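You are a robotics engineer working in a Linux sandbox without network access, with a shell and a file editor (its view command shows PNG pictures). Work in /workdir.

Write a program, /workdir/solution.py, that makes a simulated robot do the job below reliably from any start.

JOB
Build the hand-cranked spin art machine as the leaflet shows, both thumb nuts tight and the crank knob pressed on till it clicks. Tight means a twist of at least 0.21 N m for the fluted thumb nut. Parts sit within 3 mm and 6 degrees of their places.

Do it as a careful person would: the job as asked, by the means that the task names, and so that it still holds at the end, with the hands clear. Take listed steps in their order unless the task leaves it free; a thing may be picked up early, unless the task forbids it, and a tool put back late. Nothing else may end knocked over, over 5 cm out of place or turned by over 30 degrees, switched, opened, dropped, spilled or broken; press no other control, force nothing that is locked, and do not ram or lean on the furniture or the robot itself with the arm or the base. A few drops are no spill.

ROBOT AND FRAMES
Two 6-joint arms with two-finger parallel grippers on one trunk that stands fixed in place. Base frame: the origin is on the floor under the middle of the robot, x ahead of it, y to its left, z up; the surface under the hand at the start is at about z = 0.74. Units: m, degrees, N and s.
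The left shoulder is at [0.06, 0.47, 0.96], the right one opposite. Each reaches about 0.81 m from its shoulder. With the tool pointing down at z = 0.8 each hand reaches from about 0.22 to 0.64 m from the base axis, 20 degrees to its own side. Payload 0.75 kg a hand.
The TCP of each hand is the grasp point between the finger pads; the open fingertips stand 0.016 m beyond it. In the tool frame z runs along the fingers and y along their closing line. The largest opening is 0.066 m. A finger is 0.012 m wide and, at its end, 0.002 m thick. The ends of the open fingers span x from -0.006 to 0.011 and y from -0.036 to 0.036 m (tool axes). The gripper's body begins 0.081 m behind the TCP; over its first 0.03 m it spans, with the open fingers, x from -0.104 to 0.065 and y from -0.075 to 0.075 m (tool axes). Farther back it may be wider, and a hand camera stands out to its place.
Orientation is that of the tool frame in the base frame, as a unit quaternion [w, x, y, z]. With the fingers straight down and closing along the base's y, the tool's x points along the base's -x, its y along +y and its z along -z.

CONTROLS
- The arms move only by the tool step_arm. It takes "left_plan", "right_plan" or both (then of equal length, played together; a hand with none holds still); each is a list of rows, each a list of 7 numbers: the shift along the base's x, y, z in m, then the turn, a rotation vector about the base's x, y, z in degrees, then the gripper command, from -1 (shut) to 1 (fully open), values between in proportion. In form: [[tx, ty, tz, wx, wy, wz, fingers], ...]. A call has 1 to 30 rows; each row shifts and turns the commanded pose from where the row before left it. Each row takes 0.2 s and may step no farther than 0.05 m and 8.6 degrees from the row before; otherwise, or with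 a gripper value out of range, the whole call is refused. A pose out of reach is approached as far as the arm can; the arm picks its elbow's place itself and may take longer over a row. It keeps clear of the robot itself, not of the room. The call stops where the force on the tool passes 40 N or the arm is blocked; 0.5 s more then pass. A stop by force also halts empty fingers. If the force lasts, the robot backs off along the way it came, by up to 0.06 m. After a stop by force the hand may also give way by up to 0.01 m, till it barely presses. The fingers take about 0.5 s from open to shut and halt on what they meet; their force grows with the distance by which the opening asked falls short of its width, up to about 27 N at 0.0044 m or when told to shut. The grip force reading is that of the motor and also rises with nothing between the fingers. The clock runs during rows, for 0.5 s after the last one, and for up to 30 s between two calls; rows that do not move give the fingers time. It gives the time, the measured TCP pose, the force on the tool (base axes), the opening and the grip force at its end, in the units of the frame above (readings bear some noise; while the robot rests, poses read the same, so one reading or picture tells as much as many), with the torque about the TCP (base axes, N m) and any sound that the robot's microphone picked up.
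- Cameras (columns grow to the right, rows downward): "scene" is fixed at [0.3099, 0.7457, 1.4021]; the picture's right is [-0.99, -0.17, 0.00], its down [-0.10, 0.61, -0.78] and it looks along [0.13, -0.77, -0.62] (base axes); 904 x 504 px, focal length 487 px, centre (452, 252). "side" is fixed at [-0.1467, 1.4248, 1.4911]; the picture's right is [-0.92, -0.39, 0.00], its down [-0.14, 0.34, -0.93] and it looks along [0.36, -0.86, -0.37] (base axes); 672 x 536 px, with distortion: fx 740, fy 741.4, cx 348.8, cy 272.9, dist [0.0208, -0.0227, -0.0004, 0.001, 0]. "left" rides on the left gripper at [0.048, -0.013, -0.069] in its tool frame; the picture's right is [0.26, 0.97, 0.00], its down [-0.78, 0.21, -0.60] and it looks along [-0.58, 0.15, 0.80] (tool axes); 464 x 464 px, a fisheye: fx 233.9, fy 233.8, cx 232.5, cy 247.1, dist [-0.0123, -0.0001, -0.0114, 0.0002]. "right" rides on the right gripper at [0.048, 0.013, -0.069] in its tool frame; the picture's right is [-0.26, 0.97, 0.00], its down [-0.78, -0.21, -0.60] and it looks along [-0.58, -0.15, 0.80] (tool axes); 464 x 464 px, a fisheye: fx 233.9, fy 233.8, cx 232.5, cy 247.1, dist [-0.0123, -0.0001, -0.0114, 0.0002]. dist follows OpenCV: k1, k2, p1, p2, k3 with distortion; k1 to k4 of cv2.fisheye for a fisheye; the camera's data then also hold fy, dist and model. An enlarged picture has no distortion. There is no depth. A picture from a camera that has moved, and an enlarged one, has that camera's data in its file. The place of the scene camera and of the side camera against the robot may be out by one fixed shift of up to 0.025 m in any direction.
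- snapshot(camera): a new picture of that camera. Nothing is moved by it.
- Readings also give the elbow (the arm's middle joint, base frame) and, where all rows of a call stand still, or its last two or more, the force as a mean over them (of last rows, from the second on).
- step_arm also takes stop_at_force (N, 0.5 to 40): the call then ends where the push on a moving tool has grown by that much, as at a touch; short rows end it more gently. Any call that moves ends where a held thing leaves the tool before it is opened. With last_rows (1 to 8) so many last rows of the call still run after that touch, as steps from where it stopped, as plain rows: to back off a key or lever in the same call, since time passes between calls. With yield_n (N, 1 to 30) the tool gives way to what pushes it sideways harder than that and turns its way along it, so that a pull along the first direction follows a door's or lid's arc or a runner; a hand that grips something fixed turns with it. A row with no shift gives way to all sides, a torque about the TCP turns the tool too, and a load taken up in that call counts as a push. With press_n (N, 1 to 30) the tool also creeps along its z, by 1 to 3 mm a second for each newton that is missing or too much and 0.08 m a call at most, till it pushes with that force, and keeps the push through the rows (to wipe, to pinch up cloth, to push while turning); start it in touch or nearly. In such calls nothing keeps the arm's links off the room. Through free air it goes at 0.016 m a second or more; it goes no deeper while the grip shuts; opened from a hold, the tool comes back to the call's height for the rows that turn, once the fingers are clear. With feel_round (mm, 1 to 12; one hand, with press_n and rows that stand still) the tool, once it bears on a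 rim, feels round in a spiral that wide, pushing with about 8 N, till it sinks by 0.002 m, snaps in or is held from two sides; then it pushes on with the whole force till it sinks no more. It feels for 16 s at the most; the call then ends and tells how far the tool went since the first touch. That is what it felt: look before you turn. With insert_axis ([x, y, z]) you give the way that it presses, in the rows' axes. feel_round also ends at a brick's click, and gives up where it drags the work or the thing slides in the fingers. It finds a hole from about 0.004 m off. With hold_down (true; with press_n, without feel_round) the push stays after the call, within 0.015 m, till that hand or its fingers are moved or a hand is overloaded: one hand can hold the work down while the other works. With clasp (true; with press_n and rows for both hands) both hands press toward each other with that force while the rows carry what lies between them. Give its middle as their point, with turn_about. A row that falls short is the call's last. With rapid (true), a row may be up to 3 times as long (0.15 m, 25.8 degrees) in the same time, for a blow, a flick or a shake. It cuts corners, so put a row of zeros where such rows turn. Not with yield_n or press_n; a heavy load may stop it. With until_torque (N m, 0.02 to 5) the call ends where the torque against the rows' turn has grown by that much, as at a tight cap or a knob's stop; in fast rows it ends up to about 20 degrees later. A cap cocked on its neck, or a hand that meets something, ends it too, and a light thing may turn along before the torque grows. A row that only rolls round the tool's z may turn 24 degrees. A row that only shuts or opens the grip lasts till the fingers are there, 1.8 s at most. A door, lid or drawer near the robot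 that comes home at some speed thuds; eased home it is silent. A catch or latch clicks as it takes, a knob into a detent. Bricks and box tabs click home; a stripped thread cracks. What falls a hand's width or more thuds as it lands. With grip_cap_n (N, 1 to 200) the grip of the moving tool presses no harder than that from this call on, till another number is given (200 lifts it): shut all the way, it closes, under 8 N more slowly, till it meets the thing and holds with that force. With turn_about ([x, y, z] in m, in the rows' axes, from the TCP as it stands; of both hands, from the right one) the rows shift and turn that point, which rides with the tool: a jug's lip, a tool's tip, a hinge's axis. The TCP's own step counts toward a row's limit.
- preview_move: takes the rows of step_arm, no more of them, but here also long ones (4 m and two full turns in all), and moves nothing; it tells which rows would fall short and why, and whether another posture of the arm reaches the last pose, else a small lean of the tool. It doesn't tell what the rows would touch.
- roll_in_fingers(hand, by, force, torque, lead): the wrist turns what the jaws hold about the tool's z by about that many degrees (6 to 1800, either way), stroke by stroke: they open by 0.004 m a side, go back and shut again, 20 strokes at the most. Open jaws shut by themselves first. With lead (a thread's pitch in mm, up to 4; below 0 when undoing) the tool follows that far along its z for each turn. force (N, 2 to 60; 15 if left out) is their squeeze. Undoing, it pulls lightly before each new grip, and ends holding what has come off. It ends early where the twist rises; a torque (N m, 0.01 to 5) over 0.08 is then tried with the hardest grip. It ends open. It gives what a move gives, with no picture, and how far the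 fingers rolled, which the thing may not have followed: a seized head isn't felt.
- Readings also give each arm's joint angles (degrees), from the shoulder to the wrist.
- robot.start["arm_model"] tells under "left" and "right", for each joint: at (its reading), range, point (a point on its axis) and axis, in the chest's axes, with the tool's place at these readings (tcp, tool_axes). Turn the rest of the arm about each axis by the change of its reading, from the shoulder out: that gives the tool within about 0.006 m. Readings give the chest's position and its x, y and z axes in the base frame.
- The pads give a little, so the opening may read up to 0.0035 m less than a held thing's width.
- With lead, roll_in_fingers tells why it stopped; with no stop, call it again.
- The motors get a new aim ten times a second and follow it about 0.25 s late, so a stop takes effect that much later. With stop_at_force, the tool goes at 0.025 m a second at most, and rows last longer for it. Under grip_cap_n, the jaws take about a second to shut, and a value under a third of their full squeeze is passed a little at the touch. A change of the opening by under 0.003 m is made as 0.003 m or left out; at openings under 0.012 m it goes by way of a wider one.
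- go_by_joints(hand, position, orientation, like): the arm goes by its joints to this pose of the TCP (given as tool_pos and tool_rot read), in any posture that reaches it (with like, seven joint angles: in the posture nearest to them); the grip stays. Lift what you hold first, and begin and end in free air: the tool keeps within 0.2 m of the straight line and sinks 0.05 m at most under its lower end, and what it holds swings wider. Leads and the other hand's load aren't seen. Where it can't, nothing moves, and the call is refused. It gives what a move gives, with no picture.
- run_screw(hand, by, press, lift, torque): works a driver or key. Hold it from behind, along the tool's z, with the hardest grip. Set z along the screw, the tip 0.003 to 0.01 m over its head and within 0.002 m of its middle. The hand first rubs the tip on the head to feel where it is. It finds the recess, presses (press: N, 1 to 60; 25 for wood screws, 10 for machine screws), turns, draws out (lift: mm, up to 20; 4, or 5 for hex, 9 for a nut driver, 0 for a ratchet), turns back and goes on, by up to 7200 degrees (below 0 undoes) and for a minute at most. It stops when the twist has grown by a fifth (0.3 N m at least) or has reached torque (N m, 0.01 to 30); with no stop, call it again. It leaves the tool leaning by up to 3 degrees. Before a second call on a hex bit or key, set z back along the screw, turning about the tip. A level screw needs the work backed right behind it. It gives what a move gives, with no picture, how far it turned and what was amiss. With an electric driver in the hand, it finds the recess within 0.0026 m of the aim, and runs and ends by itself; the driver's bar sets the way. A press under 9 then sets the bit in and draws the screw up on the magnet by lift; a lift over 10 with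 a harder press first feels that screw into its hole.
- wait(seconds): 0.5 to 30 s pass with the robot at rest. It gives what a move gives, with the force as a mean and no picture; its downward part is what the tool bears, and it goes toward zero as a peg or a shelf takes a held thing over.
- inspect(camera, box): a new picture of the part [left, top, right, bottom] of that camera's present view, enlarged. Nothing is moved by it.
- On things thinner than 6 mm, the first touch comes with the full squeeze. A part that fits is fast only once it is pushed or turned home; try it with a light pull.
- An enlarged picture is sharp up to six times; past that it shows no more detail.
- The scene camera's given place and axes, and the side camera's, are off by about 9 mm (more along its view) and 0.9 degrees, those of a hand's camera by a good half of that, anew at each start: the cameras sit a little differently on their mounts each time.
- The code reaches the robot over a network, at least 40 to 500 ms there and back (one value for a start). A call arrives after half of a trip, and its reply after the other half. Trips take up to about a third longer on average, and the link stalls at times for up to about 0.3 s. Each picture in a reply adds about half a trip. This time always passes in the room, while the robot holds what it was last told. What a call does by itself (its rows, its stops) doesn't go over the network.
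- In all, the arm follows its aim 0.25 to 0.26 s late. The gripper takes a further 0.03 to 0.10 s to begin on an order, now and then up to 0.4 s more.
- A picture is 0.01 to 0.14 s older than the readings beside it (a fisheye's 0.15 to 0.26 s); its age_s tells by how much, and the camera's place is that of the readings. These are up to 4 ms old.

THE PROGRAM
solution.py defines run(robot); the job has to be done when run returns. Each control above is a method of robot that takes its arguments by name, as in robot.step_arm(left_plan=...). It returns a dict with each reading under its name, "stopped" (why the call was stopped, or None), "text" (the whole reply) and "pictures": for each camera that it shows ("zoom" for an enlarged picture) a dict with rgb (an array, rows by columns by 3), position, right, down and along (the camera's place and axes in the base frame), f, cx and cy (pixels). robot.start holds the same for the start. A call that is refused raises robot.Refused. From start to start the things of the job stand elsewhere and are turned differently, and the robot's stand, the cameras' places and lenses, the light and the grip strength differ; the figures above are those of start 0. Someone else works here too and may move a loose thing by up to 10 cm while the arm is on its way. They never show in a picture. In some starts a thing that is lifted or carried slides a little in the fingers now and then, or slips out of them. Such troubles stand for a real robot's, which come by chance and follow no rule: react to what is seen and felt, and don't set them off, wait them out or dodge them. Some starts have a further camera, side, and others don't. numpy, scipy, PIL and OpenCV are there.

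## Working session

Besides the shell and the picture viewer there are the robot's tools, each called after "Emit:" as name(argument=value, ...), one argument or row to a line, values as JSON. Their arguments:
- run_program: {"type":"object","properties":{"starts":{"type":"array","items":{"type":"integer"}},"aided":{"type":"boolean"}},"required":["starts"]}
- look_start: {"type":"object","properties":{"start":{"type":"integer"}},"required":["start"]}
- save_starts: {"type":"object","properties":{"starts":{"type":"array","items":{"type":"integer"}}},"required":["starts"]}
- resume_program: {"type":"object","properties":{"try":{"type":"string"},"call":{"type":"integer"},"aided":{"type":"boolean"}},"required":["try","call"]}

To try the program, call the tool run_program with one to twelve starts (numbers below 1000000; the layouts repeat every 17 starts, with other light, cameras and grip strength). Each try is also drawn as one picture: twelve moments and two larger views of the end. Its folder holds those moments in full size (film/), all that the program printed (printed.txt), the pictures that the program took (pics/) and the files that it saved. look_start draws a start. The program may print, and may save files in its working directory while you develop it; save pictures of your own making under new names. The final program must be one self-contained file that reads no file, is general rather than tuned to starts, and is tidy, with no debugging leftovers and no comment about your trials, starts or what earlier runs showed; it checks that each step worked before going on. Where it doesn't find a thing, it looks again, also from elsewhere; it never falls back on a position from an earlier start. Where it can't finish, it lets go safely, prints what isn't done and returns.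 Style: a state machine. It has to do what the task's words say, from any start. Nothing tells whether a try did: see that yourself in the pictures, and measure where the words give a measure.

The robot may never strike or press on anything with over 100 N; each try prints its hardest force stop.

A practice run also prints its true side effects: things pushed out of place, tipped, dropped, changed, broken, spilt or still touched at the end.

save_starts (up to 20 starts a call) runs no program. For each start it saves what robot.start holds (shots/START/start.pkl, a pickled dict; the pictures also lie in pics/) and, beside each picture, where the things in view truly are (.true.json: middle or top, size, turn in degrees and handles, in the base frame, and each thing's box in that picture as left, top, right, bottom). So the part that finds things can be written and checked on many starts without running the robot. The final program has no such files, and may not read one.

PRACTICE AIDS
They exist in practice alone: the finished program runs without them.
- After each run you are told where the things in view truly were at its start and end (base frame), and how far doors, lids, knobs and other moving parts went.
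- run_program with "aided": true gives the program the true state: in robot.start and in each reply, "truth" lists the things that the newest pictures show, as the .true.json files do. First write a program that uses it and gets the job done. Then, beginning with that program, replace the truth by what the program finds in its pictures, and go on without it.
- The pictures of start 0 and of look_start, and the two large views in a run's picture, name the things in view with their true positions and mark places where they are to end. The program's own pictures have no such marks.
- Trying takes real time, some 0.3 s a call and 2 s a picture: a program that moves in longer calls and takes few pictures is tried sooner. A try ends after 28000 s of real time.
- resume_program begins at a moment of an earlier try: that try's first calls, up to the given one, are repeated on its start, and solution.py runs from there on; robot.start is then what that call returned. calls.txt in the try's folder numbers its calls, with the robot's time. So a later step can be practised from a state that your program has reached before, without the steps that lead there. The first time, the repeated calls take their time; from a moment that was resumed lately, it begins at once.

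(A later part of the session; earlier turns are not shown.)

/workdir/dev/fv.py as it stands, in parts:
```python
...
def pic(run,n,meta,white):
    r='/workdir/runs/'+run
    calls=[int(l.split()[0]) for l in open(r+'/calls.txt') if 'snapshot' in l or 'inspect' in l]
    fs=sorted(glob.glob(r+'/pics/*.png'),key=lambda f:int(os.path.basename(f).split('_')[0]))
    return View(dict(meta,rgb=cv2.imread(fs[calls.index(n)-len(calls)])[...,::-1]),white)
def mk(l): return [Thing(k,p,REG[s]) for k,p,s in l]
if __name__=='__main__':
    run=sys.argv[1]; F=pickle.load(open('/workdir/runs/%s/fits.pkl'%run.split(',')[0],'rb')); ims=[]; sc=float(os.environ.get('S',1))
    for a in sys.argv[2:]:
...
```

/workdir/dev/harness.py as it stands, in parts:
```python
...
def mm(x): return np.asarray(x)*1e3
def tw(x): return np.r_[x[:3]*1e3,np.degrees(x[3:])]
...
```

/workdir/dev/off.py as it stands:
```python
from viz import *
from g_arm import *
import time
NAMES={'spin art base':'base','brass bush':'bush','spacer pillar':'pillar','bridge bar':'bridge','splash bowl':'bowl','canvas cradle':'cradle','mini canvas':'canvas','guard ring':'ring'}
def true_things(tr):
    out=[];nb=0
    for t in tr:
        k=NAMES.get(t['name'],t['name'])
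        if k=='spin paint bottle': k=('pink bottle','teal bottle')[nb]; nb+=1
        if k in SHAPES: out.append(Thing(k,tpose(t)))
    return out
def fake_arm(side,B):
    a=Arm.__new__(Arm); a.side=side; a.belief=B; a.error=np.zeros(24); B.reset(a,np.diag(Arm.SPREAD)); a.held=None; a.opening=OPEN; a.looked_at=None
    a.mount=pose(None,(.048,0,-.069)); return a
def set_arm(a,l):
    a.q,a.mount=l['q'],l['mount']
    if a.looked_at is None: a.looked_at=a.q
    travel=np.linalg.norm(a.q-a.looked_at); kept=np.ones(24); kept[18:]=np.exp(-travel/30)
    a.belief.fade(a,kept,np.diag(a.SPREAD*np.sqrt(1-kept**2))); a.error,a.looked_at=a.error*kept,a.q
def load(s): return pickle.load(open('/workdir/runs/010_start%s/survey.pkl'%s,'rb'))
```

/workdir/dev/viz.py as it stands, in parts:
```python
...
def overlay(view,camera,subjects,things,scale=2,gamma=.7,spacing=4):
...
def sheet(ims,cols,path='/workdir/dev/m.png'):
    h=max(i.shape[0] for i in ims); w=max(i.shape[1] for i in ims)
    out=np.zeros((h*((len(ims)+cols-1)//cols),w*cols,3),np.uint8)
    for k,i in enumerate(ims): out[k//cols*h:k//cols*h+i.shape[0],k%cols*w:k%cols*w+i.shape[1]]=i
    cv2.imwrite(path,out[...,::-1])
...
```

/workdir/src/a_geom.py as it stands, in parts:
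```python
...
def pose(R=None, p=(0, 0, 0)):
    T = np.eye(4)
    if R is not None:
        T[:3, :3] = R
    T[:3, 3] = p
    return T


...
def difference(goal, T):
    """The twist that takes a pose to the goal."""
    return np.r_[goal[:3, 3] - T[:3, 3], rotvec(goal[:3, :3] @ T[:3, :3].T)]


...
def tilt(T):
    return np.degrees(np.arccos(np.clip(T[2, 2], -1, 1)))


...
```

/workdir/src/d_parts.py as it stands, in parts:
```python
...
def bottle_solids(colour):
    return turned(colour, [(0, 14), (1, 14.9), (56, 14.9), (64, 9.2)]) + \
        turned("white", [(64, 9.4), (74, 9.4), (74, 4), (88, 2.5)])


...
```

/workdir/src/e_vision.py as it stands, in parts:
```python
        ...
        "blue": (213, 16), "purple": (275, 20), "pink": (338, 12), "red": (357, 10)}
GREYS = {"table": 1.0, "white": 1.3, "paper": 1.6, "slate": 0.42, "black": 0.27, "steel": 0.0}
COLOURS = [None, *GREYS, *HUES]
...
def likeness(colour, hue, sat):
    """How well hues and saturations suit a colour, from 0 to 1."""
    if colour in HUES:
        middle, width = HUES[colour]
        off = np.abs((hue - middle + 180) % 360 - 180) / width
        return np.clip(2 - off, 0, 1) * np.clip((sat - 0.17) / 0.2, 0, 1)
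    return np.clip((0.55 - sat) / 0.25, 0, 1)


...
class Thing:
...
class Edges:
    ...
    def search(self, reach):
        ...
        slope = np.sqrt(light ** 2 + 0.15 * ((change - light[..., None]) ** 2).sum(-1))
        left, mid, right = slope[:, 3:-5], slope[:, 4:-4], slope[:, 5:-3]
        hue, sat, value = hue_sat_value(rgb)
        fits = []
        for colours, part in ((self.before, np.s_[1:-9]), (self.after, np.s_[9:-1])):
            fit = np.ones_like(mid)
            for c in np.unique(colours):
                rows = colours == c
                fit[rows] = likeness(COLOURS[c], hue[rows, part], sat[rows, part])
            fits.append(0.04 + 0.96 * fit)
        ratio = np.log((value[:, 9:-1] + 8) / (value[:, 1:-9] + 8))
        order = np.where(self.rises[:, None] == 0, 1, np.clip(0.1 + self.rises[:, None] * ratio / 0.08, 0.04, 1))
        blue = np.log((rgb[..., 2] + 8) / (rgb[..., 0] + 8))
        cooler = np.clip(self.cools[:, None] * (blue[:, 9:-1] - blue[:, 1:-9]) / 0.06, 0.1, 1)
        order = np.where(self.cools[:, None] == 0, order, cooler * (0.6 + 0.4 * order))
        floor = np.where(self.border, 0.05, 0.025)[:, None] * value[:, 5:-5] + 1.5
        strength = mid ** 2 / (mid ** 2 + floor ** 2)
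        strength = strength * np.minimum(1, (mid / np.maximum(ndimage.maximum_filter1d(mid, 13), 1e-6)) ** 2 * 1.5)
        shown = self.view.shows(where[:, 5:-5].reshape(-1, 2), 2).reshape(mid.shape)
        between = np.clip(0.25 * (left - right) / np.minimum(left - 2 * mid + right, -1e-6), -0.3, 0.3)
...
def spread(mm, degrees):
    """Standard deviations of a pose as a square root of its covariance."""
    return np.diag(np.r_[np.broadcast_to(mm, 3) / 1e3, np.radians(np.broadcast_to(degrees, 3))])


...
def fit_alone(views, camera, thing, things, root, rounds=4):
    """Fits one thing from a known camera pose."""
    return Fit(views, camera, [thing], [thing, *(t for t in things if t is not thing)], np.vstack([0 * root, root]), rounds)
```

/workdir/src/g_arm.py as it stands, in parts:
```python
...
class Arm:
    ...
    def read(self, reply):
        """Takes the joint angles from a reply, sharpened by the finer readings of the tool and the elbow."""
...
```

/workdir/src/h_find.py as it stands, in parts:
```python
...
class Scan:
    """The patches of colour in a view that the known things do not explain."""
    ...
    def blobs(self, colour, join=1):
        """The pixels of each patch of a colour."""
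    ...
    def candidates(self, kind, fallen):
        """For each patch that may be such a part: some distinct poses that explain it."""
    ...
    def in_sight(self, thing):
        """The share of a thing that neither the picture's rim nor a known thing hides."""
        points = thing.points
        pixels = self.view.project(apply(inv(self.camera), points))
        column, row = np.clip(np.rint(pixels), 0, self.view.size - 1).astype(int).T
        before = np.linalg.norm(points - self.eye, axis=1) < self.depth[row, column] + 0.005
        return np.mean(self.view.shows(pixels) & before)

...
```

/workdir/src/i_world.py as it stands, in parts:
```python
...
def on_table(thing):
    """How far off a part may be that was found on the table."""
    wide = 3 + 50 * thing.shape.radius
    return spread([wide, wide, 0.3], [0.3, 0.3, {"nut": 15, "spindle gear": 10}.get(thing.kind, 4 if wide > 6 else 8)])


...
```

View /workdir/dev/m.png

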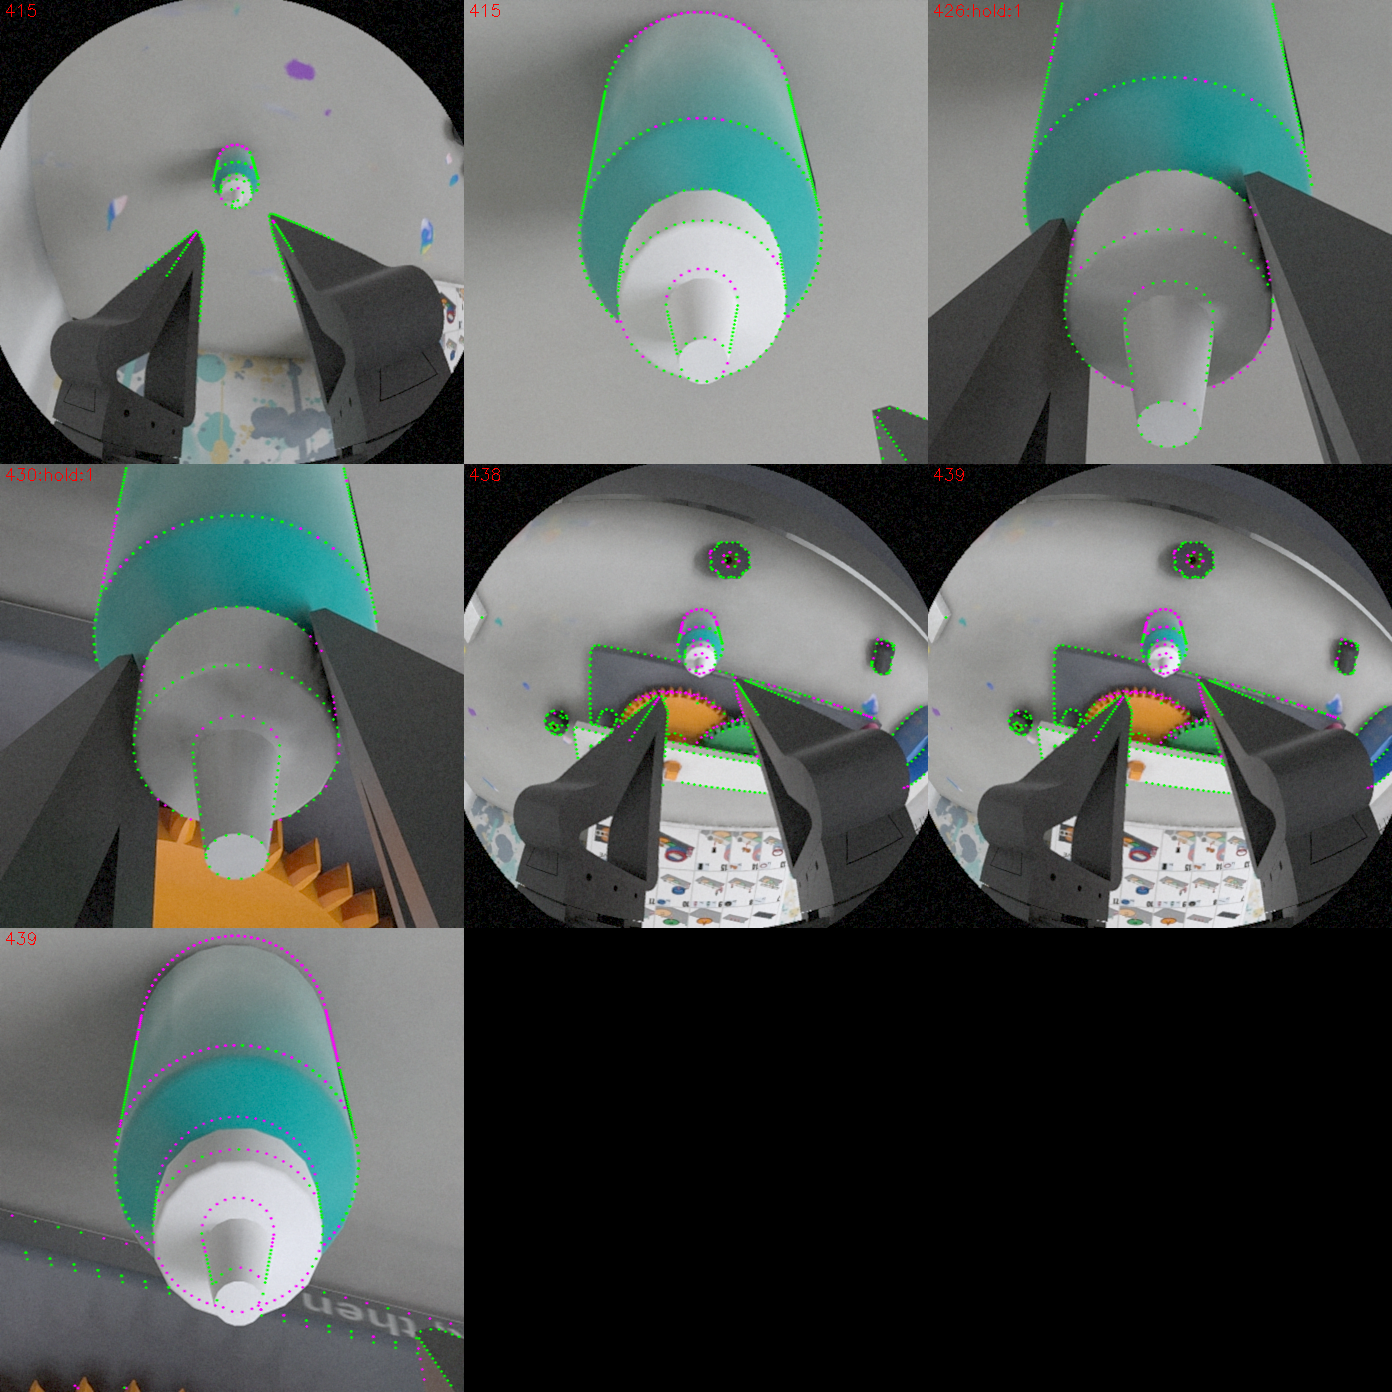

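```bash
cd /workdir; cat src/h_find.py; sed -n '/^def turned/,/^$/p;/^class Shape/,$p' src/c_solids.py | head -70
```

```text
from g_arm import *


# ---------------------------------------------------------------- finding parts in a picture

KEY_COLOURS = {"bush": "brass", "pillar": "steel", "crank gear": "orange", "double gear": "green",
               "spindle gear": "yellow", "bridge": "white", "nut": "black", "teal bottle": "teal",
               "pink bottle": "pink", "bowl": "blue", "cradle": "purple", "canvas": "white", "ring": "red",
               "crank arm": "orange", "knob": "black"}
OBLONG = ("bridge", "cradle", "canvas", "crank arm")
REVERSIBLE = ("bush", "pillar", "canvas")
PILLAR_MOUTH = Shape([Solid("black", Cone(40, 41, 6.3))])


def resting_poses(kind):
    """The ways in which a part can lie on a level surface, upright first."""
    points = SHAPES[kind].outline(UP, 0.002)[:, :3]
    centre = points.mean(0) * [1, 0, 1]
    turns = [rot([np.radians(angle), 0, 0]) for angle in range(360)]
    heights = np.array([-((points - centre) @ R[2]).min() for R in turns])
    lowest = heights <= ndimage.minimum_filter1d(heights, 25, mode="wrap")
    last = 90 if kind in REVERSIBLE else 270 if kind == "crank arm" else 180
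    return [pose(turns[k], -turns[k] @ centre + heights[k] * UP) for k in range(last + 1) if lowest[k] or k == 0]


RESTS = {kind: resting_poses(kind) for kind in KEY_COLOURS}


class Scan:
    """The patches of colour in a view that the known things do not explain."""

    def __init__(self, view, camera, things):
        self.view, self.camera, self.things = view, camera, things
        self.eye, size = camera[:3, 3], tuple(int(n) for n in view.size)
        grid = np.stack(np.meshgrid(*(np.arange(0.5, n, 2) for n in size)), -1)
        rays = self.rays(grid.reshape(-1, 2))
        depth, colour, _, owner = cast(things, self.eye, rays)
        furniture = np.array([thing.kind not in KEY_COLOURS and thing.kind != "base" for thing in things] + [False])
        blind = furniture[owner] | (depth > 0.6) | ~view.shows(grid.reshape(-1, 2), 4)
        self.depth, self.colour, blind = (cv2.resize(np.float32(x).reshape(grid.shape[:2]), size, interpolation=cv2.INTER_NEAREST)
                                          for x in (depth, colour, blind))
        self.usable = ~grown(blind > 0, 3)
        self.hue, self.sat, self.value = hue_sat_value(cv2.GaussianBlur(view.rgb, (0, 0), 0.6))

    def rays(self, pixels):
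        return self.view.rays(pixels) @ self.camera[:3, :3].T

    def ground(self, pixel, height):
        ray = self.rays(np.array([pixel]))[0]
        return self.eye + ray * (height - self.eye[2]) / min(ray[2], -0.05)

    def shown(self, *colours):
        return np.isin(self.colour, [COLOURS.index(colour) for colour in colours])

    def backdrop(self, window, grounds=("table", "slate")):
        """The brightness of the ground round each pixel."""
        level = np.zeros_like(self.value)
        for ground in grounds:
            known = self.shown(ground) & self.usable & (self.sat < 0.3)
            nearest = ndimage.distance_transform_edt(~known[::2, ::2], return_distances=False, return_indices=True)
            filled = np.uint8(np.clip(self.value[::2, ::2][tuple(nearest)], 0, 255))
            smooth = cv2.resize(cv2.medianBlur(filled, window), self.value.shape[::-1])
            level = np.where(self.shown("slate") | (ground == "table"), smooth, level)
        return level

    def mask(self, colour):
        if colour in HUES:
            mask, alike = likeness(colour, self.hue, self.sat) > 0.5, [colour, "orange" if colour == "brass" else colour]
        elif colour == "white":
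            mask, alike = (self.value > 1.09 * self.backdrop(61)) & (self.sat < 0.2), ["white", "steel"]
        else:
            mask = (self.value < {"black": 0.55, "steel": 0.85}[colour] * self.backdrop(31)) & (self.sat < 0.35)
            alike = [c for c in COLOURS if c not in ("table", "slate")]
        return mask & self.usable & ~grown(self.shown(*alike), 2)

    def blobs(self, colour, join=1):
        """The pixels of each patch of a colour."""
        mask = self.mask(colour)
        labels, _ = ndimage.label(grown(mask, join))
        labels *= mask
        brightness = self.value / (self.backdrop(31, ("table",)) + 1)
        for k, box in enumerate(ndimage.find_objects(labels)):
            pixels = np.argwhere(labels[box] == k + 1)[:, ::-1] + [box[1].start, box[0].start]
            dull = np.median(brightness[pixels[:, 1], pixels[:, 0]]) < 0.92
            if len(pixels) >= 12 and (dull or colour != "brass"):
                yield pixels

    def guesses(self, blob, shape, colour, rests, yaws):
        """Poses in which the shape covers the blob, each with its overlap, the best first."""
        centre = blob.mean(0)
        column, row = np.rint(centre).astype(int)
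        behind = self.eye + self.rays(centre[None])[0] * self.depth[row, column]
        floor = behind[2] if TABLE_Z + 0.005 < behind[2] < TABLE_Z + 0.02 else TABLE_Z
        across = 2 * shape.radius * self.view.f[0] / np.linalg.norm(self.ground(centre, floor + shape.high[2]) - self.eye)
        if not 0.35 * across < np.ptp(blob, axis=0).max() + 2 < 1.6 * across:
            return []
        stride = max(int(np.sqrt(np.prod(np.ptp(blob, axis=0) + 0.6 * across)) / 40), 1)
        low, high = np.maximum(blob.min(0) - int(0.3 * across), 0), np.minimum(blob.max(0) + int(0.3 * across), self.view.size)
        pixels = np.mgrid[low[0]:high[0]:stride, low[1]:high[1]:stride].reshape(2, -1).T
        pixels = pixels[self.usable[pixels[:, 1], pixels[:, 0]]]
        own = np.zeros(self.usable.shape, bool)
        own[blob[:, 1], blob[:, 0]] = True
        own, depth, rays = own[pixels[:, 1], pixels[:, 0]], self.depth[pixels[:, 1], pixels[:, 0]], self.rays(pixels)
        found = []
        for rest in rests if own.sum() > 8 else ():
            for angle in np.arange(0, 360, 360 / yaws(rest)):
                thing = Thing(None, pose(rot_z(angle), (0, 0, floor)) @ rest, shape)
                height = thing.middle[2]
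                thing.pose[:3, 3] += self.ground(centre, height) - thing.middle
                for _ in range(3):
                    far, colours, _, _ = cast([thing], self.eye, rays)
                    covers = (colours == COLOURS.index(colour)) & (far < depth + 0.002)
                    overlap = (covers & own).sum() / (covers | own).sum()
                    if not covers.any():
                        break
                    step = self.ground(pixels[own].mean(0), height) - self.ground(pixels[covers].mean(0), height)
                    thing.pose[:3, 3] += step
                    if overlap < 0.2 or np.linalg.norm(step) < 0.06 * shape.radius:
                        break
                found.append((overlap, thing.pose))
        return sorted(found, key=lambda guess: -guess[0])

    def candidates(self, kind, fallen):
        """For each patch that may be such a part: some distinct poses that explain it."""
        rests = RESTS[kind] if fallen else RESTS[kind][1:2] if kind == "knob" else RESTS[kind][:1]
        searches = [(SHAPES[kind], KEY_COLOURS[kind], rests)]
        if kind == "pillar":
            searches = [(PILLAR_MOUTH, "black", rests[:1]), (SHAPES[kind], "steel", rests[1:])]

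        def yaws(rest):
            return 1 if abs(rest[2, 2]) > 0.99 and kind not in OBLONG else 48 if kind == "bridge" else 16
        for shape, colour, rests in searches:
            for blob in self.blobs(colour) if rests else ():
                chosen = []
                guesses = self.guesses(blob, shape, colour, rests, yaws)
                for overlap, at in guesses:
                    distinct = all(np.linalg.norm(difference(at, other)[3:]) > 0.7 for other in chosen)
                    if overlap > max(0.35, 0.75 * guesses[0][0]) and distinct and len(chosen) < 3:
                        chosen.append(at)
                if chosen:
                    yield chosen

    def in_sight(self, thing):
        """The share of a thing that neither the picture's rim nor a known thing hides."""
        points = thing.points
        pixels = self.view.project(apply(inv(self.camera), points))
        column, row = np.clip(np.rint(pixels), 0, self.view.size - 1).astype(int).T
        before = np.linalg.norm(points - self.eye, axis=1) < self.depth[row, column] + 0.005
        return np.mean(self.view.shows(pixels) & before)

    def stands_out(self, thing):
        """Whether a white thing is brighter than the table nearly all round."""
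        rim = thing.points[thing.points[:, 2] > thing.middle[2] - 0.003]
        pixels = self.view.project(apply(inv(self.camera), rim))
        inside = np.zeros(self.usable.shape, np.uint8)
        cv2.fillConvexPoly(inside, cv2.convexHull(np.int32(np.rint(pixels))), 1)
        round_it = grown(inside, 7) & ~grown(inside, 3)
        level = np.median(self.value[inside > 0])
        return np.mean((self.value[round_it] < 0.95 * level) & (self.usable | self.shown("paper"))[round_it]) > 0.8

    def bases(self):
        """Poses of the base that pairs of teal and pink rings suggest."""
        height = TABLE_Z + HOLDER_TOP / 1e3 - 0.004
        teals, pinks = ([self.ground(blob.mean(0), height) for blob in self.blobs(colour) if len(blob) > 60]
                        for colour in ("teal", "pink"))
        for teal in teals:
            for pink in pinks:
                if abs(np.linalg.norm(teal - pink) * 1e3 - 2 * HOLDER_Y) < 20:
                    across = unit(teal - pink)
                    R = np.array([np.cross(across, UP), across, UP]).T
                    yield pose(R, (*(teal + pink)[:2] / 2, TABLE_Z)) @ shift(x=STUD_X / 1e3)


def disc(radius):
    return np.uint8(np.hypot(*np.mgrid[-radius:radius + 1, -radius:radius + 1]) <= radius + 0.1)


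def grown(mask, pixels):
    return cv2.dilate(np.uint8(mask), disc(pixels)) > 0
class Shape:
    def __init__(self, solids):
        self.solids = solids
        self.points = self.outline(UP, 0.006)[:, :3]
        self.low, self.high = self.points.min(0), self.points.max(0)
        self.centre = (self.low + self.high) / 2
        self.radius = np.linalg.norm(self.points - self.centre, axis=1).max() + 0.003

    def outline(self, eye, step):
        return np.vstack([edge for solid in self.solids for body in (solid.body, *solid.holes)
                          for edge in body.outline(eye, step)])

    def distance(self, points):
        return np.min([solid.distance(points) for solid in self.solids], 0)


def turned(colour, profile, bore=(), at=(0, 0)):
def turned(colour, profile, bore=(), at=(0, 0)):
    """Solids of a turned part from its outer profile and its bore's, both as (z, r) from the bottom up."""
    """Solids of a turned part from its outer profile and its bore's, both as (z, r) from the bottom up."""
    def cones(points):
    def cones(points):
        return [Cone(z0, z1, r0, r1, at) for (z0, r0), (z1, r1) in zip(points, points[1:]) if z1 > z0]
        return [Cone(z0, z1, r0, r1, at) for (z0, r0), (z1, r1) in zip(points, points[1:]) if z1 > z0]
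    holes = cones(bore)
    holes = cones(bore)
    solids = []
    solids = []
    for body in cones(profile):
    for body in cones(profile):
        cut = []
        cut = []
        for hole in holes:
        for hole in holes:
            z0, z1 = max(hole.z0, body.z0), min(hole.z1, body.z1)
            z0, z1 = max(hole.z0, body.z0), min(hole.z1, body.z1)
            if z1 > z0:
            if z1 > z0:
                r0, r1 = (hole.r0 + hole.slope * (z - hole.z0) for z in (z0, z1))
                r0, r1 = (hole.r0 + hole.slope * (z - hole.z0) for z in (z0, z1))
                cut.append(Cone(z0 * 1e3, z1 * 1e3, r0 * 1e3, r1 * 1e3, at))
                cut.append(Cone(z0 * 1e3, z1 * 1e3, r0 * 1e3, r1 * 1e3, at))
        solids.append(Solid(colour, body, *cut))
        solids.append(Solid(colour, body, *cut))
    return solids
    return solids



def near_sphere(eye, rays, centre, radius):
    to = centre - eye
    if to @ to <= radius * radius:
        return np.arange(len(rays))
    return np.flatnonzero(rays @ to >= np.sqrt(to @ to - radius * radius))
```

```bash
cd /workdir; python3 - <<'E'
p='src/e_vision.py'; s=open(p).read()
s=s.replace('''GREYS = {''','''GLOSSY = ("teal", "pink")
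GREYS = {''')
s=s.replace('''np.clip((sat - 0.17) / 0.2, 0, 1)''','''np.clip((sat - (0.07 if colour in GLOSSY else 0.17)) / 0.2, 0, 1)''')
s=s.replace('''                fit[rows] = likeness(COLOURS[c], hue[rows, part], sat[rows, part])
''','''                fit[rows] = likeness(COLOURS[c], hue[rows, part], sat[rows, part])
                if COLOURS[c] in GLOSSY:
                    fit[rows] = np.maximum(fit[rows], 0.5 * (sat[rows, part] < 0.25))
''')
open(p,'w').write(s)
p='src/d_parts.py'; s=open(p).read()
s=s.replace("[(64, 9.4), (74, 9.4), (74, 4), (88, 2.5)]","[(64, 9.4), (74.5, 9.4), (76, 4), (88, 2.5)]")
open(p,'w').write(s)
E
cat > dev/rf.py <<'E'
"""rf.py RUN kind n[:tag][:view] ... : refit one kind with present code -> dev/m.png"""
from fv import *
run,kind=sys.argv[1:3]; F=pickle.load(open('/workdir/runs/%s/fits.pkl'%run,'rb')); ims=[]; sc=float(os.environ.get('S',1))
for a in sys.argv[3:]:
    n,tag,vi=(a.split(':')+['',''])[:3]
    f=[f for f in F if f['n']==int(n) and f['tag'].startswith(tag) and any(k==kind for k,_,_ in f['sub'])][-1]; subs=mk(f['sub']); th=subs+mk(f['things']); t=[t for t in subs if t.kind==kind][0]
    V=[pic(run,*v) for v in f['views']]; b=t.pose
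    r=e_vision.fit_alone(V,f['camera'],t,th,spread(2,float(os.environ.get('D',1.5))),6); print(a,'%.2f'%r.overall,r.count,tw(difference(t.pose,b)))
    for k,v in enumerate(V):
        if vi=='' or int(vi)==k: ims.append(cv2.putText(overlay(v,f['camera'],[t],th,scale=sc*464/v.rgb.shape[0],gamma=.6,spacing=6),a,(4,16),0,.55,(255,0,0),1))
sheet(ims,int(os.environ.get('C',3)))
E
cat > dev/rd.py <<'E'
"""rd.py RUN kind n ... : candidates of a kind in the first view of fit n"""
from fv import *
run,kind=sys.argv[1:3]; F=pickle.load(open('/workdir/runs/%s/fits.pkl'%run,'rb')); ims=[]
for a in sys.argv[3:]:
    f=[f for f in F if f['n']==int(a)][-1]; th=[t for t in mk(f['sub'])+mk(f['things']) if t.kind!=kind or os.environ.get('KEEP')]; V=pic(run,*f['views'][0]); S=Scan(V,f['camera'],th); subs=[]
    print(a,'blobs',[(len(b),b.mean(0).round()) for b in S.blobs(KEY_COLOURS[kind])][:8])
    for g in S.candidates(kind,bool(os.environ.get('FALLEN'))):
        for at in g:
            t=Thing(kind,at); s=S.in_sight(t); r=e_vision.fit_alone([V],f['camera'],t,th,on_table(t)); print('   ',mm(at[:3,3]),'sight %.2f'%s,'score %.2f'%r.overall,mm(t.pose[:3,3]),'tilt %.0f'%tilt(t.pose)); subs.append(t)
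    ims.append(cv2.putText(overlay(V,f['camera'],subs,th+subs,scale=1,gamma=.6,spacing=6),a,(4,16),0,.55,(255,0,0),1))
sheet(ims,3)
E
cd dev; python3 rd.py 021_start11 "teal bottle" 438 442 445 449; python3 rf.py 021_start11 "teal bottle" 415::1 426:hold:1 430:hold:1 438::0 439::1
```

```text
438 blobs [(1181, array([237., 173.])), (53, array([ 34., 157.])), (31, array([398., 247.]))]
442 blobs [(491, array([237., 116.])), (21, array([248., 199.])), (36, array([ 68., 222.])), (25, array([255., 231.]))]
445 blobs [(59, array([346.,  94.])), (504, array([238., 112.])), (12, array([322., 105.])), (12, array([388., 155.])), (22, array([151., 241.])), (13, array([290., 257.])), (14, array([328., 281.]))]
449 blobs [(677, array([215.,  38.])), (17, array([174., 149.])), (21, array([165., 183.])), (35, array([237., 244.])), (46, array([300., 317.])), (19, array([308., 327.]))]
415::1 0.90 [338.23] [ 0.16  0.07 -0.43  0.06 -0.11  0.  ]
426:hold:1 0.81 [345.12] [ 0.22  0.08  0.44  0.14 -0.37 -0.  ]
430:hold:1 0.82 [345.09] [ 0.16  0.02  0.21  0.06 -0.22  0.  ]
438::0 0.81 [113.12] [ 1.16  0.17 -0.   -0.22  0.18 -0.  ]
439::1 0.87 [334.68] [ 1.23  0.27  0.06  0.   -0.21 -0.  ]
```

```bash
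cd /workdir; python3 - <<'E'
p='src/h_find.py'; s=open(p).read()
s=s.replace('''        if not 0.35 * across < np.ptp(blob, axis=0).max() + 2 < 1.6 * across:''','''        slim = min(0.8 * (shape.high - shape.low)[0] / shape.radius, 1)
        if not 0.35 * slim * across < np.ptp(blob, axis=0).max() + 2 < 1.6 * across:''')
open(p,'w').write(s)
E
cd dev; python3 rd.py 021_start11 "teal bottle" 438 442 445 449;  python3 rd.py 021_start11 "pink bottle" 452 456 459 463 467 471 474 2>&1 | cut -c1-150
```

```text
438 blobs [(1181, array([237., 173.])), (53, array([ 34., 157.])), (31, array([398., 247.]))]
    [283.91 -36.53 740.  ] sight 1.00 score 0.80 [281.25 -38.16 740.  ] tilt 0
442 blobs [(491, array([237., 116.])), (21, array([248., 199.])), (36, array([ 68., 222.])), (25, array([255., 231.]))]
    [281.47 -36.72 740.  ] sight 1.00 score 0.88 [281.69 -38.49 740.  ] tilt 0
445 blobs [(59, array([346.,  94.])), (504, array([238., 112.])), (12, array([322., 105.])), (12, array([388., 155.])), (22, array([151., 241.])), (13, array([290., 257.])), (14, array([328., 281.]))]
    [281.04 -36.84 740.  ] sight 1.00 score 0.91 [281.11 -37.73 740.  ] tilt 0
449 blobs [(677, array([215.,  38.])), (17, array([174., 149.])), (21, array([165., 183.])), (35, array([237., 244.])), (46, array([300., 317.])), (19, array([308., 327.]))]
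    [279.65 -42.27 740.  ] sight 1.00 score 0.53 [281.83 -48.96 740.02] tilt 0
452 blobs [(43, array([453., 240.])), (13, array([425., 257.])), (16, array([455., 260.])), (42, array([432., 276.]))]
456 blobs [(13, array([206.,  88.])), (16, array([139., 118.]))]
459 blobs [(27, array([275.,  37.])), (1160, array([ 77., 175.]))]
    [ 241.85 -480.05  740.  ] sight 1.00 score 0.93 [ 242.18 -479.4   739.97] tilt 0
463 blobs [(47, array([377., 257.]))]
Traceback (most recent call last):
  File "/workdir/dev/rd.py", line 5, in <module>
    f=[f for f in F if f['n']==int(a)][-1]; th=[t for t in mk(f['sub'])+mk(f['things']) if t.kind!=kind or os.environ.get('KEEP')]; V=pic(run,*f['view
      ~~~~~~~~~~~~~~~~~~~~~~~~~~~~~~~~^^^^
IndexError: list index out of range
```

Emit:
resume_program(
  try="018_start11",
  call=410,
)

```text
start 11: the program ran to its end; ended at 931 s after 326 calls; force stops 0; side effects: none; picture: runs/022_start11/film.png
truly, at the start (base frame, m): spin art base middle [0.384, 0.05, 0.777], turned -90.0 degrees; brass bush middle [0.283, 0.197, 0.744], turned 15.0 degrees; brass bush middle [0.212, 0.079, 0.744], turned -7.0 degrees; brass bush middle [0.272, 0.075, 0.744], turned -125.0 degrees; crank gear middle [0.546, -0.234, 0.767], turned -84.0 degrees; double gear middle [0.397, -0.319, 0.755], turned -89.0 degrees; spindle gear middle [0.482, -0.413, 0.775], turned 108.0 degrees; spacer pillar middle [0.225, 0.022, 0.76], turned 27.0 degrees; spacer pillar middle [0.347, -0.228, 0.76], turned -146.0 degrees; bridge bar middle [0.543, 0.051, 0.75], turned -89.0 degrees; spin paint bottle middle [0.234, -0.479, 0.784], turned -9.0 degrees; spin paint bottle middle [0.563, -0.414, 0.784], turned 140.0 degrees; splash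 bowl middle [0.327, 0.381, 0.766], turned -87.0 degrees; canvas cradle middle [0.356, -0.505, 0.752], turned 21.0 degrees; mini canvas middle [0.275, -0.339, 0.748], turned 44.0 degrees; guard ring middle [0.558, 0.433, 0.748], turned 66.0 degrees
truly, at the end (base frame, m): spin art base middle [0.384, 0.05, 0.777], turned -90.0 degrees; brass bush middle [0.384, 0.106, 0.761], turned 132.0 degrees; crank gear middle [0.384, -0.035, 0.792], turned -91.0 degrees; double gear middle [0.384, 0.038, 0.78], turned -38.0 degrees; spindle gear middle [0.384, 0.106, 0.8], turned 94.0 degrees; spacer pillar middle [0.384, 0.208, 0.777], turned 86.0 degrees; spacer pillar middle [0.384, -0.108, 0.777], turned -145.0 degrees; bridge bar middle [0.385, 0.049, 0.808], turned -90.0 degrees; spin paint bottle middle [0.334, 0.209, 0.801], turned 4.0 degrees; spin paint bottle middle [0.435, 0.208, 0.801], turned 171.0 degrees; splash bowl middle [0.385, 0.105, 0.832], turned -117.0 degrees; canvas cradle middle [0.384, 0.106, 0.835], turned -86.0 degrees; mini canvas middle [0.383, 0.105, 0.848], turned -86.0 degrees; guard ring middle [0.385, 0.105, 0.858], turned 20.0 degrees; crank arm middle [0.384, -0.052, 0.821], turned -91.0 degrees; fluted thumb nut middle [0.213, -0.033, 0.75], turned 155.0 degrees
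```

```bash
cd /workdir; grep -v "   home\|  obs\|APPROACH\|TAKE\|CARRY\|INSERT\|RELEASE\|CHECK" runs/022_start11/log.txt | sed 's/  */ /g' | cut -c1-230
```

```text
410 0s CHOOSE 11 teal bottle
410 0s plan 2.4 right teal bottle [ 571.8 -412.2] lean 0 spot [279.9 -38.5] cpu 0.5
415 521s plan 2.0 right teal bottle [ 571.7 -412.2] lean 0 spot [279.9 -38.5] cpu 0.3
426 532s hold True 78 moved(tool) [ 0.9 0.9 0.4 -0.7 0.3 0. ] open 17.4
427 537s SET_DOWN 11 teal bottle
430 538s hold True 82 moved(tool) [-0. 0. 0. -0.1 -0.1 -0. ] open 17.4
431 540s sink to 5.0 [-0.9 -0.4 4.2 0.1 0. 0.1]
433 542s feed to 0.0 True (-0.2 0.7|2.7)(-0.4 -0.4|0.3) [-0.1 0. 0.1] F [-2.2 -5.8 3.1]
439 549s CHOOSE 11 teal bottle
439 549s plan 0.4 left teal bottle [279.5 -39.1] lean 0 seat cpu 0.2
444 559s plan 0.0 left teal bottle [279.2 -39.1] lean 0 seat cpu 0.2
458 574s hold True 71 moved(tool) [-1.2 0.1 -0.6 -0. -0.4 0. ] open 17.6
462 579s hold True 75 moved(tool) [-0.2 0.1 0. -0.1 -0.2 -0. ] open 17.6
463 582s sink to 18.3 [-1. 0.8 17.7 0.3 0.5 -0. ]
470 589s feed to 8.3 True (-0.2 -0.0|14.9)(0.7 -0.6|13.1)(1.0 -0.6|12.8)(-0.8 0.7|10.5)(0.3 -0.1|8.6) [ 0.2 0.6 -0.1] F [-3.1 2.4 2.5]
471 591s sink to 2.0 [ 0. 0.1 2.1 -0.1 0.1 -0. ]
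472 592s feed to 1.0 True (0.3 0.1|0.3) [-0.1 0. -0.2] F [-5.7 4.1 2.6]
477 597s alone teal bottle 86 [ 0.6 -0.1 -0.4 -0.1 -0.2 0. ]
477 597s CHOOSE 12 pink bottle
477 597s plan 2.4 right pink bottle [ 242. -479.3] lean 4 spot [279.5 -38.3] cpu 0.6
482 606s plan 2.1 right pink bottle [ 242.1 -479. ] lean 4 spot [279.5 -38.3] cpu 0.6
495 620s hold True 81 moved(tool) [-0.7 0.4 -0.3 -0.3 0. -0.1] open 17.6
496 625s SET_DOWN 12 pink bottle
499 626s hold True 75 moved(tool) [ 0.4 -0. 2.4 -0. -0.4 0. ] open 17.6
500 628s sink to 5.0 [-1.1 -0.8 5.6 0.1 0. 0.1]
504 632s feed to 0.0 False (1.1 1.1|5.2)(-0.5 -1.4|3.0)(-0.7 -1.4|3.0)(-0.7 -1.2|3.1) [ 0.1 0.1 -0.2] F [-2.8 -5.8 8.1]
510 639s CHOOSE 12 pink bottle
510 639s plan 0.4 left pink bottle [279.4 -39.9] lean 0 seat cpu 0.2
515 650s plan 0.0 left pink bottle [279.2 -39.9] lean 0 seat cpu 0.2
527 662s hold True 83 moved(tool) [-0.5 0.1 -0.9 -0.1 -0.1 -0. ] open 17.8
531 667s hold True 67 moved(tool) [-0.2 0. 0. -0. -0.2 -0. ] open 17.8
532 670s sink to 18.3 [-1.1 -0.4 17.9 0.1 0.3 -0.2]
538 676s feed to 8.3 True (1.2 -0.2|16.4)(-0.3 -0.0|14.1)(-0.3 -0.2|12.4)(0.4 0.4|10.5)(-0.1 0.8|8.5) [0.6 0.4 0.2] F [-4. 3.2 2.7]
539 678s sink to 2.0 [0.7 0.2 2.5 0.3 0.1 0.1]
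541 680s feed to 1.0 True (0.3 0.5|2.1)(-0.7 0.9|0.1) [0.5 0.4 0.1] F [-5.7 4.7 3.2]
546 684s alone pink bottle 75 [-0.8 1.1 -0.1 0.2 0.3 -0. ]
546 684s CHOOSE 13 bowl
546 684s plan 0.8 left bowl [328.2 384.5] lean 4 seat cpu 0.2
550 689s plan 0.6 left bowl [328.6 384.2] lean 4 seat cpu 0.1
563 702s hold True 84 moved(tool) [ 0.1 0.1 -0.3 -0.1 0.2 -0. ] open 36.3
567 708s hold True 80 moved(tool) [-0. 0. 0. 0. -0. 0.] open 36.3
568 712s sink to 16.0 [-1. -0.8 14.4 0.1 -0.2 0. ]
575 719s feed to 6.0 True (0.4 0.0|13.8)(0.1 -0.5|12.3)(-0.1 -0.5|11.0)(-0.6 -0.1|9.3)(0.2 -1.1|8.6)(-1.0 -0.2|5.7) [-0.1 0.1 -0.1] F [ 3.8 -4.8 1. ]
576 720s sink to 2.0 [-0.4 -0.1 1.4 -0.1 0.1 -0. ]
576 720s feed to 1.0 True [-0.1 0.1 -0. ] F [-3.7 4.3 2.7]
581 725s alone bowl 83 [ 0.1 0.6 -0.6 0.1 -0. 0.1]
581 725s CHOOSE 14 cradle
581 725s SCOUT 14 cradle
585 729s square True 0.93 -0.0 vs base 4.5
585 729s CHOOSE 14 cradle
585 729s plan 4.2 right cradle [ 364.5 -504.9] lean 28 seat cpu 1.1
590 739s plan 3.8 right cradle [ 364.7 -504.8] lean 28 seat cpu 1.1
601 752s hold True 96 moved(tool) [-0.4 -0.1 -0.6 0.4 -0.1 0.3] open 57.0
605 759s hold True 89 moved(tool) [ 0.1 -0. -0.2 0.2 0.2 0.1] open 57.0
606 761s sink to 16.7 [-0.1 -1.3 17.3 0.1 -0.2 -0.1]
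613 768s feed to 6.7 True (0.6 0.2|14.0)(1.3 0.2|11.1)(-0.0 -0.6|8.5)(-0.4 0.4|6.5) [-0.2 0.2 -0.1] F [ -8.2 -11.8 1. ]
614 770s sink to 2.0 [ 0.4 1.2 6.2 0.2 -0. 0.1]
618 774s feed to 1.0 True (0.7 0.3|4.4)(0.8 0.1|3.4)(0.4 0.4|3.5)(-0.2 -0.1|0.1) [ 0.2 0.2 -0.1] F [ 8.3 12.1 1.1]
623 778s alone cradle 88 [ 0.2 0.9 -0. 0.3 0.7 -0.2]
623 778s CHOOSE 15 canvas
623 778s plan 3.2 right canvas [ 281.9 -338. ] lean 28 seat cpu 1.1
627 787s plan 2.8 right canvas [ 281.9 -337.9] lean 28 seat cpu 1.0
640 801s hold True 79 moved(tool) [ 1. 0. 0.4 0.2 -0.1 0. ] open 48.8
644 808s hold True 95 moved(tool) [-1.6 -0.1 3.3 -0.2 -0.8 0. ] open 48.8
645 810s sink to 11.0 [-0.9 -0.7 7.6 -0.2 -0. -0. ]
653 818s feed to 1.0 True (0.7 0.0|6.6)(0.8 0.1|6.6)(-0.3 0.4|5.1)(-0.7 0.0|2.9)(-0.6 0.2|1.5) [-0.4 0.1 -0.2] F [-14.5 -18.5 -1.4]
653 818s feed to 1.0 True [-0.4 0.1 -0.2] F [-14.5 -18.5 -1.4]
658 823s alone canvas 96 [-0.9 -0.5 0.2 0.8 0.3 -0.1]
658 823s CHOOSE 16 ring
658 823s plan 0.4 left ring [559.4 437.2] lean 0 seat cpu 0.2
663 834s plan 0.0 left ring [559.5 437.3] lean 0 seat cpu 0.2
676 848s hold True 83 moved(tool) [ 2. 0.4 -1.1 -0.6 0.3 1.1] open 18.3
680 853s hold True 68 moved(tool) [ 0.1 -0.3 -2.1 1.5 0.2 0. ] open 18.3
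681 855s sink to 12.4 [ 0.1 0.7 12.6 -0.1 0. -0.2]
686 861s feed to 2.4 True (-0.2 0.7|10.3)(0.8 -0.3|7.6)(0.3 0.3|5.6)(0.5 -0.0|3.9)(0.5 -0.0|3.2) [0.2 0.1 0.1] F [-3.2 3.5 2.9]
687 862s feed to 1.0 True (0.4 -0.5|0.2) [-0.1 -0. 0. ] F [ 7.1 -5.7 3.3]
692 867s alone ring 74 [-0.3 -0.1 -0.1 -0. -0.1 -0.1]
692 867s alone ring 73 [-0.2 -0.2 -6. 0.1 -0.1 -0.1]
692 867s CHOOSE 17 crank arm
692 867s SCOUT 17 crank arm
697 877s square True 0.88 7.2 vs base -1.0
697 877s CHOOSE 17 crank arm
697 877s plan 2.4 left crank arm [527.1 277.8] lean 8 seat cpu 0.9
702 888s plan 2.0 left crank arm [526.9 277.8] lean 8 seat cpu 0.2
713 899s hold True 80 moved(tool) [-0.7 0.1 -0.4 -0.3 -0.6 -0.3] open 26.2
717 905s hold True 77 moved(tool) [-0.1 -0. 0.2 0.2 -0.2 0. ] open 26.2
718 908s sink to 16.5 [-0. -1.2 17.8 -0.2 -0.2 -0.1]
722 912s feed to 6.5 True (-0.0 0.4|14.3)(-0.1 0.8|11.0)(0.2 0.3|7.3) [ 0.5 -0. -0. ] F [-12.5 19. 0.2]
723 913s sink to 2.0 [ 0.7 -0. 2.5 0. 0. 0.1]
724 914s feed to 1.0 True (-0.1 0.7|0.7) [0.2 0.2 0.2] F [-6.5 8.9 -2.6]
729 919s alone crank arm 89 [0.2 0.6 0.1 0.4 0.2 0.4]
729 919s CHOOSE 18 knob
729 919s SETBACK the knob can't be taken
729 919s RECOVER 18 knob
732 926s CHOOSE 18 knob
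732 926s SEARCH 18 knob
736 930s found [('knob', 91, (251, 167))] missing []
736 930s CHOOSE 18 knob
736 930s SETBACK the knob can't be taken
736 930s END done 18 real 594 cpu 33 rss 237
```

View /workdir/runs/022_start11/film.png

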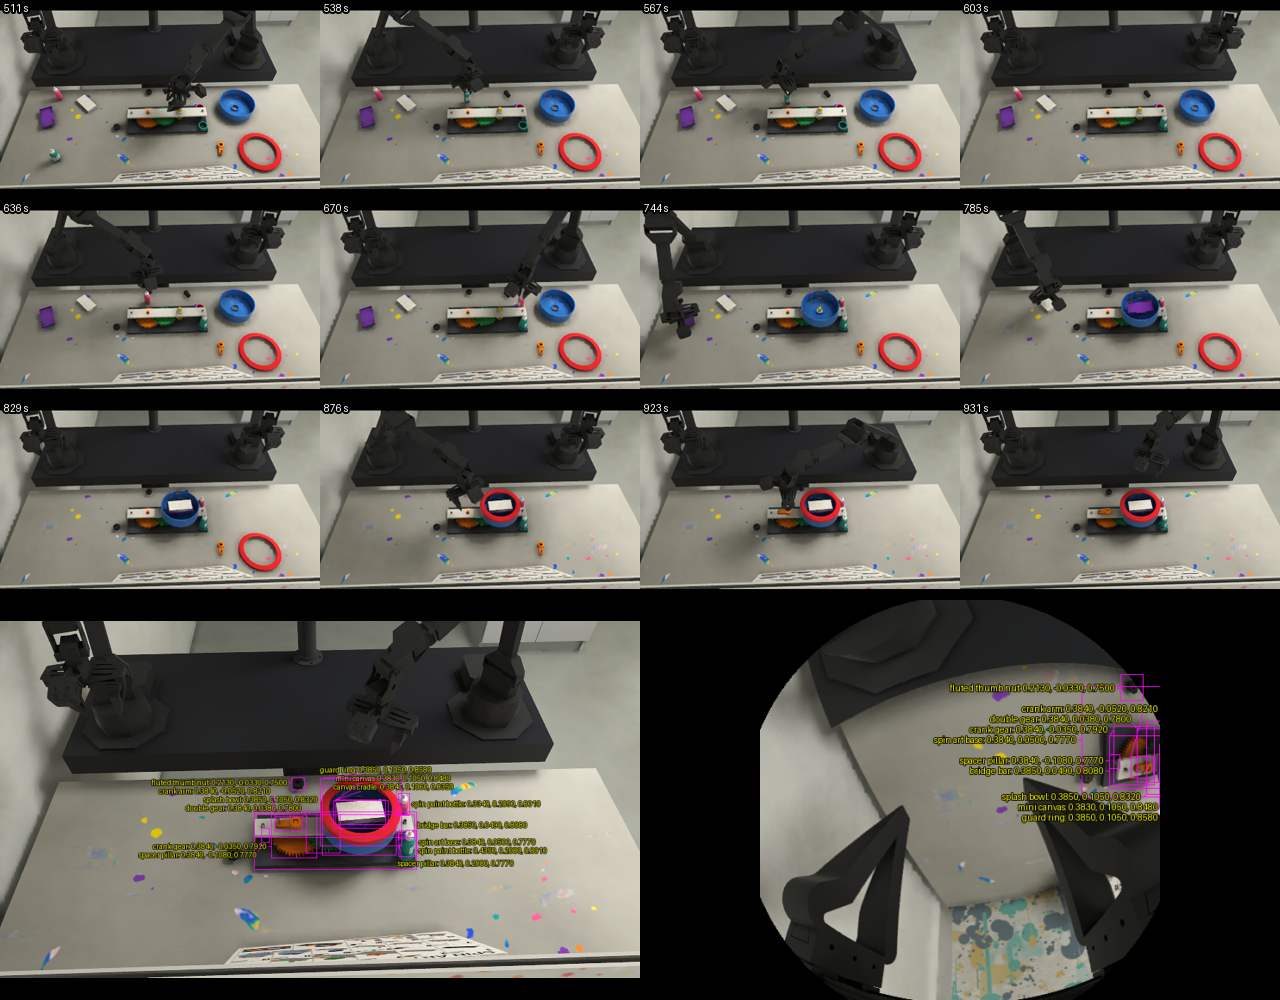

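```bash
cd /workdir; cat dev/t30.py; ls runs/022_start11/ck | sort -n | paste -sd' '
```

```text
from off import *
from k_plan import *
def world_of(s):
    import json,glob
    st=pickle.load(open('/workdir/shots/%d/start.pkl'%s,'rb')); seen={}
    for f in glob.glob('/workdir/shots/%d/pics/*.true.json'%s):
        j=json.load(open(f)); j=j['things'] if isinstance(j,dict) else j
        if len(j)>len(seen): seen=j
    W=World.__new__(World); W.belief=Belief(); W.arms={k:fake_arm(k,W.belief) for k in SIDES}; W.things=[Thing("deck", shift(), DECK)]+true_things(seen); W.base=[t for t in W.things if t.kind=='base'][0]
    for a in W.arms.values(): a.q=a.joints_for(pose(tool_rotation(0),(0.25,0.42*SIDES[a.side],1.03)))
    W.things.append(Thing('leaflet',pose(rot_z(-90),W.base.pose[:3,3]+(.24,0,0))))
    return W
ST=[('bush',85,0,16,24,40),('bush',12,0,16,24,40),('bush',-56,0,16,24,40),('crank gear',85,0,24,4,35),('double gear',12,0,24,24,35),('spindle gear',-56,0,24,4,35),('pillar',158,0,16,24,70),('pillar',-158,0,16,24,70),('bridge',0,0,57,1,45),('nut',158,0,65,24,20),('nut',-158,0,65,24,20),('teal bottle',-158,50,16,24,25),('pink bottle',-158,-50,16,24,25),('bowl',-56,0,65,24,40),('cradle',-56,0,81.3,2,25),('canvas',-56,0,98.3,2,20),('ring',-56,0,108.6,24,20),('crank arm',85,0,65.5,1,25),('knob',123,0,75.2,24,30)]
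if __name__=='__main__':
  for s in map(int,sys.argv[1:]):
    W=world_of(s); b=W.base.pose; t0=time.time(); out=[]
    for k,at in (('nut',np.eye(4)),('nut',np.eye(4)),('crank arm',np.eye(4)),('knob',RESTS['knob'][1])):
        sp=Space(W); rng=np.random.default_rng(s+len(W.things))
        while 1:
            t=Thing(k,pose(rot_z(rng.uniform(0,360)),b[:3,3]+(rng.uniform(-.17,.1),rng.uniform(-.4,.4),0))@at)
            if sp.intrusion(raised(t.pose,.024)[None],t.shape.points,WIDE).max()<0: break
        W.things.append(t)
    for kind,x,y,z,n,rise in ST:
        goals=[b@pose(rot_z(360*k/n),np.array([x,y,z])/1e3) for k in range(n)]; txt=kind+':'
        for it in range(5):
            if not W.loose(kind): txt+='-'; break
            m=plan(W,W.loose(kind),np.array(goals),np.zeros(n),rise/1e3)
            if m.cost>7 and kind=='bridge' and it<2:
                br=W.loose(kind)[0]; tw=towing(W,br)
                if tw: txt+='tow%s%.0f/%.0f '%(tw[0].side[0],180-tilt(tw[1]),tw[2]*100); br.pose=br.pose@shift(x=tw[2]); continue
            if m is NO_MOVE: txt+='NONE%s'%W.loose(kind)[0].pose[:2,3]; break
            goal=goals[m.seat] if m.spot is None else m.spot
            txt+='%s%s%.0f/%.0f(%.1f)'%('' if m.spot is None else 'via' if m.part.kind==kind else 'ASIDE-'+m.part.kind,m.arm.side[0].upper(),180-tilt(m.part.pose@m.grasp.taken),180-tilt(goal@m.grasp.held),m.cost)
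            m.part.pose=goal
            if m.spot is None: m.part.seat=np.eye(4); break
        if ('via' in txt and kind in('knob','bush','cradle')) or 'ASIDE' in txt or 'NONE' in txt or kind=='bridge' or m.cost>4.5: out.append(txt)
    print(s,'%.0fs'%(time.time()-t0),' '.join(out),flush=True)
410.pkl 415.pkl 433.pkl 439.pkl 444.pkl 459.pkl 472.pkl 474.pkl 477.pkl 482.pkl 504.pkl 510.pkl 515.pkl 528.pkl 541.pkl 543.pkl 546.pkl 550.pkl 564.pkl 576.pkl 578.pkl 581.pkl 585.pkl 590.pkl 602.pkl 618.pkl 620.pkl 623.pkl 627.pkl 641.pkl 653.pkl 655.pkl 658.pkl 663.pkl 677.pkl 687.pkl 689.pkl 692.pkl 697.pkl 702.pkl 714.pkl 724.pkl 726.pkl 729.pkl 732.pkl 736.pkl
```

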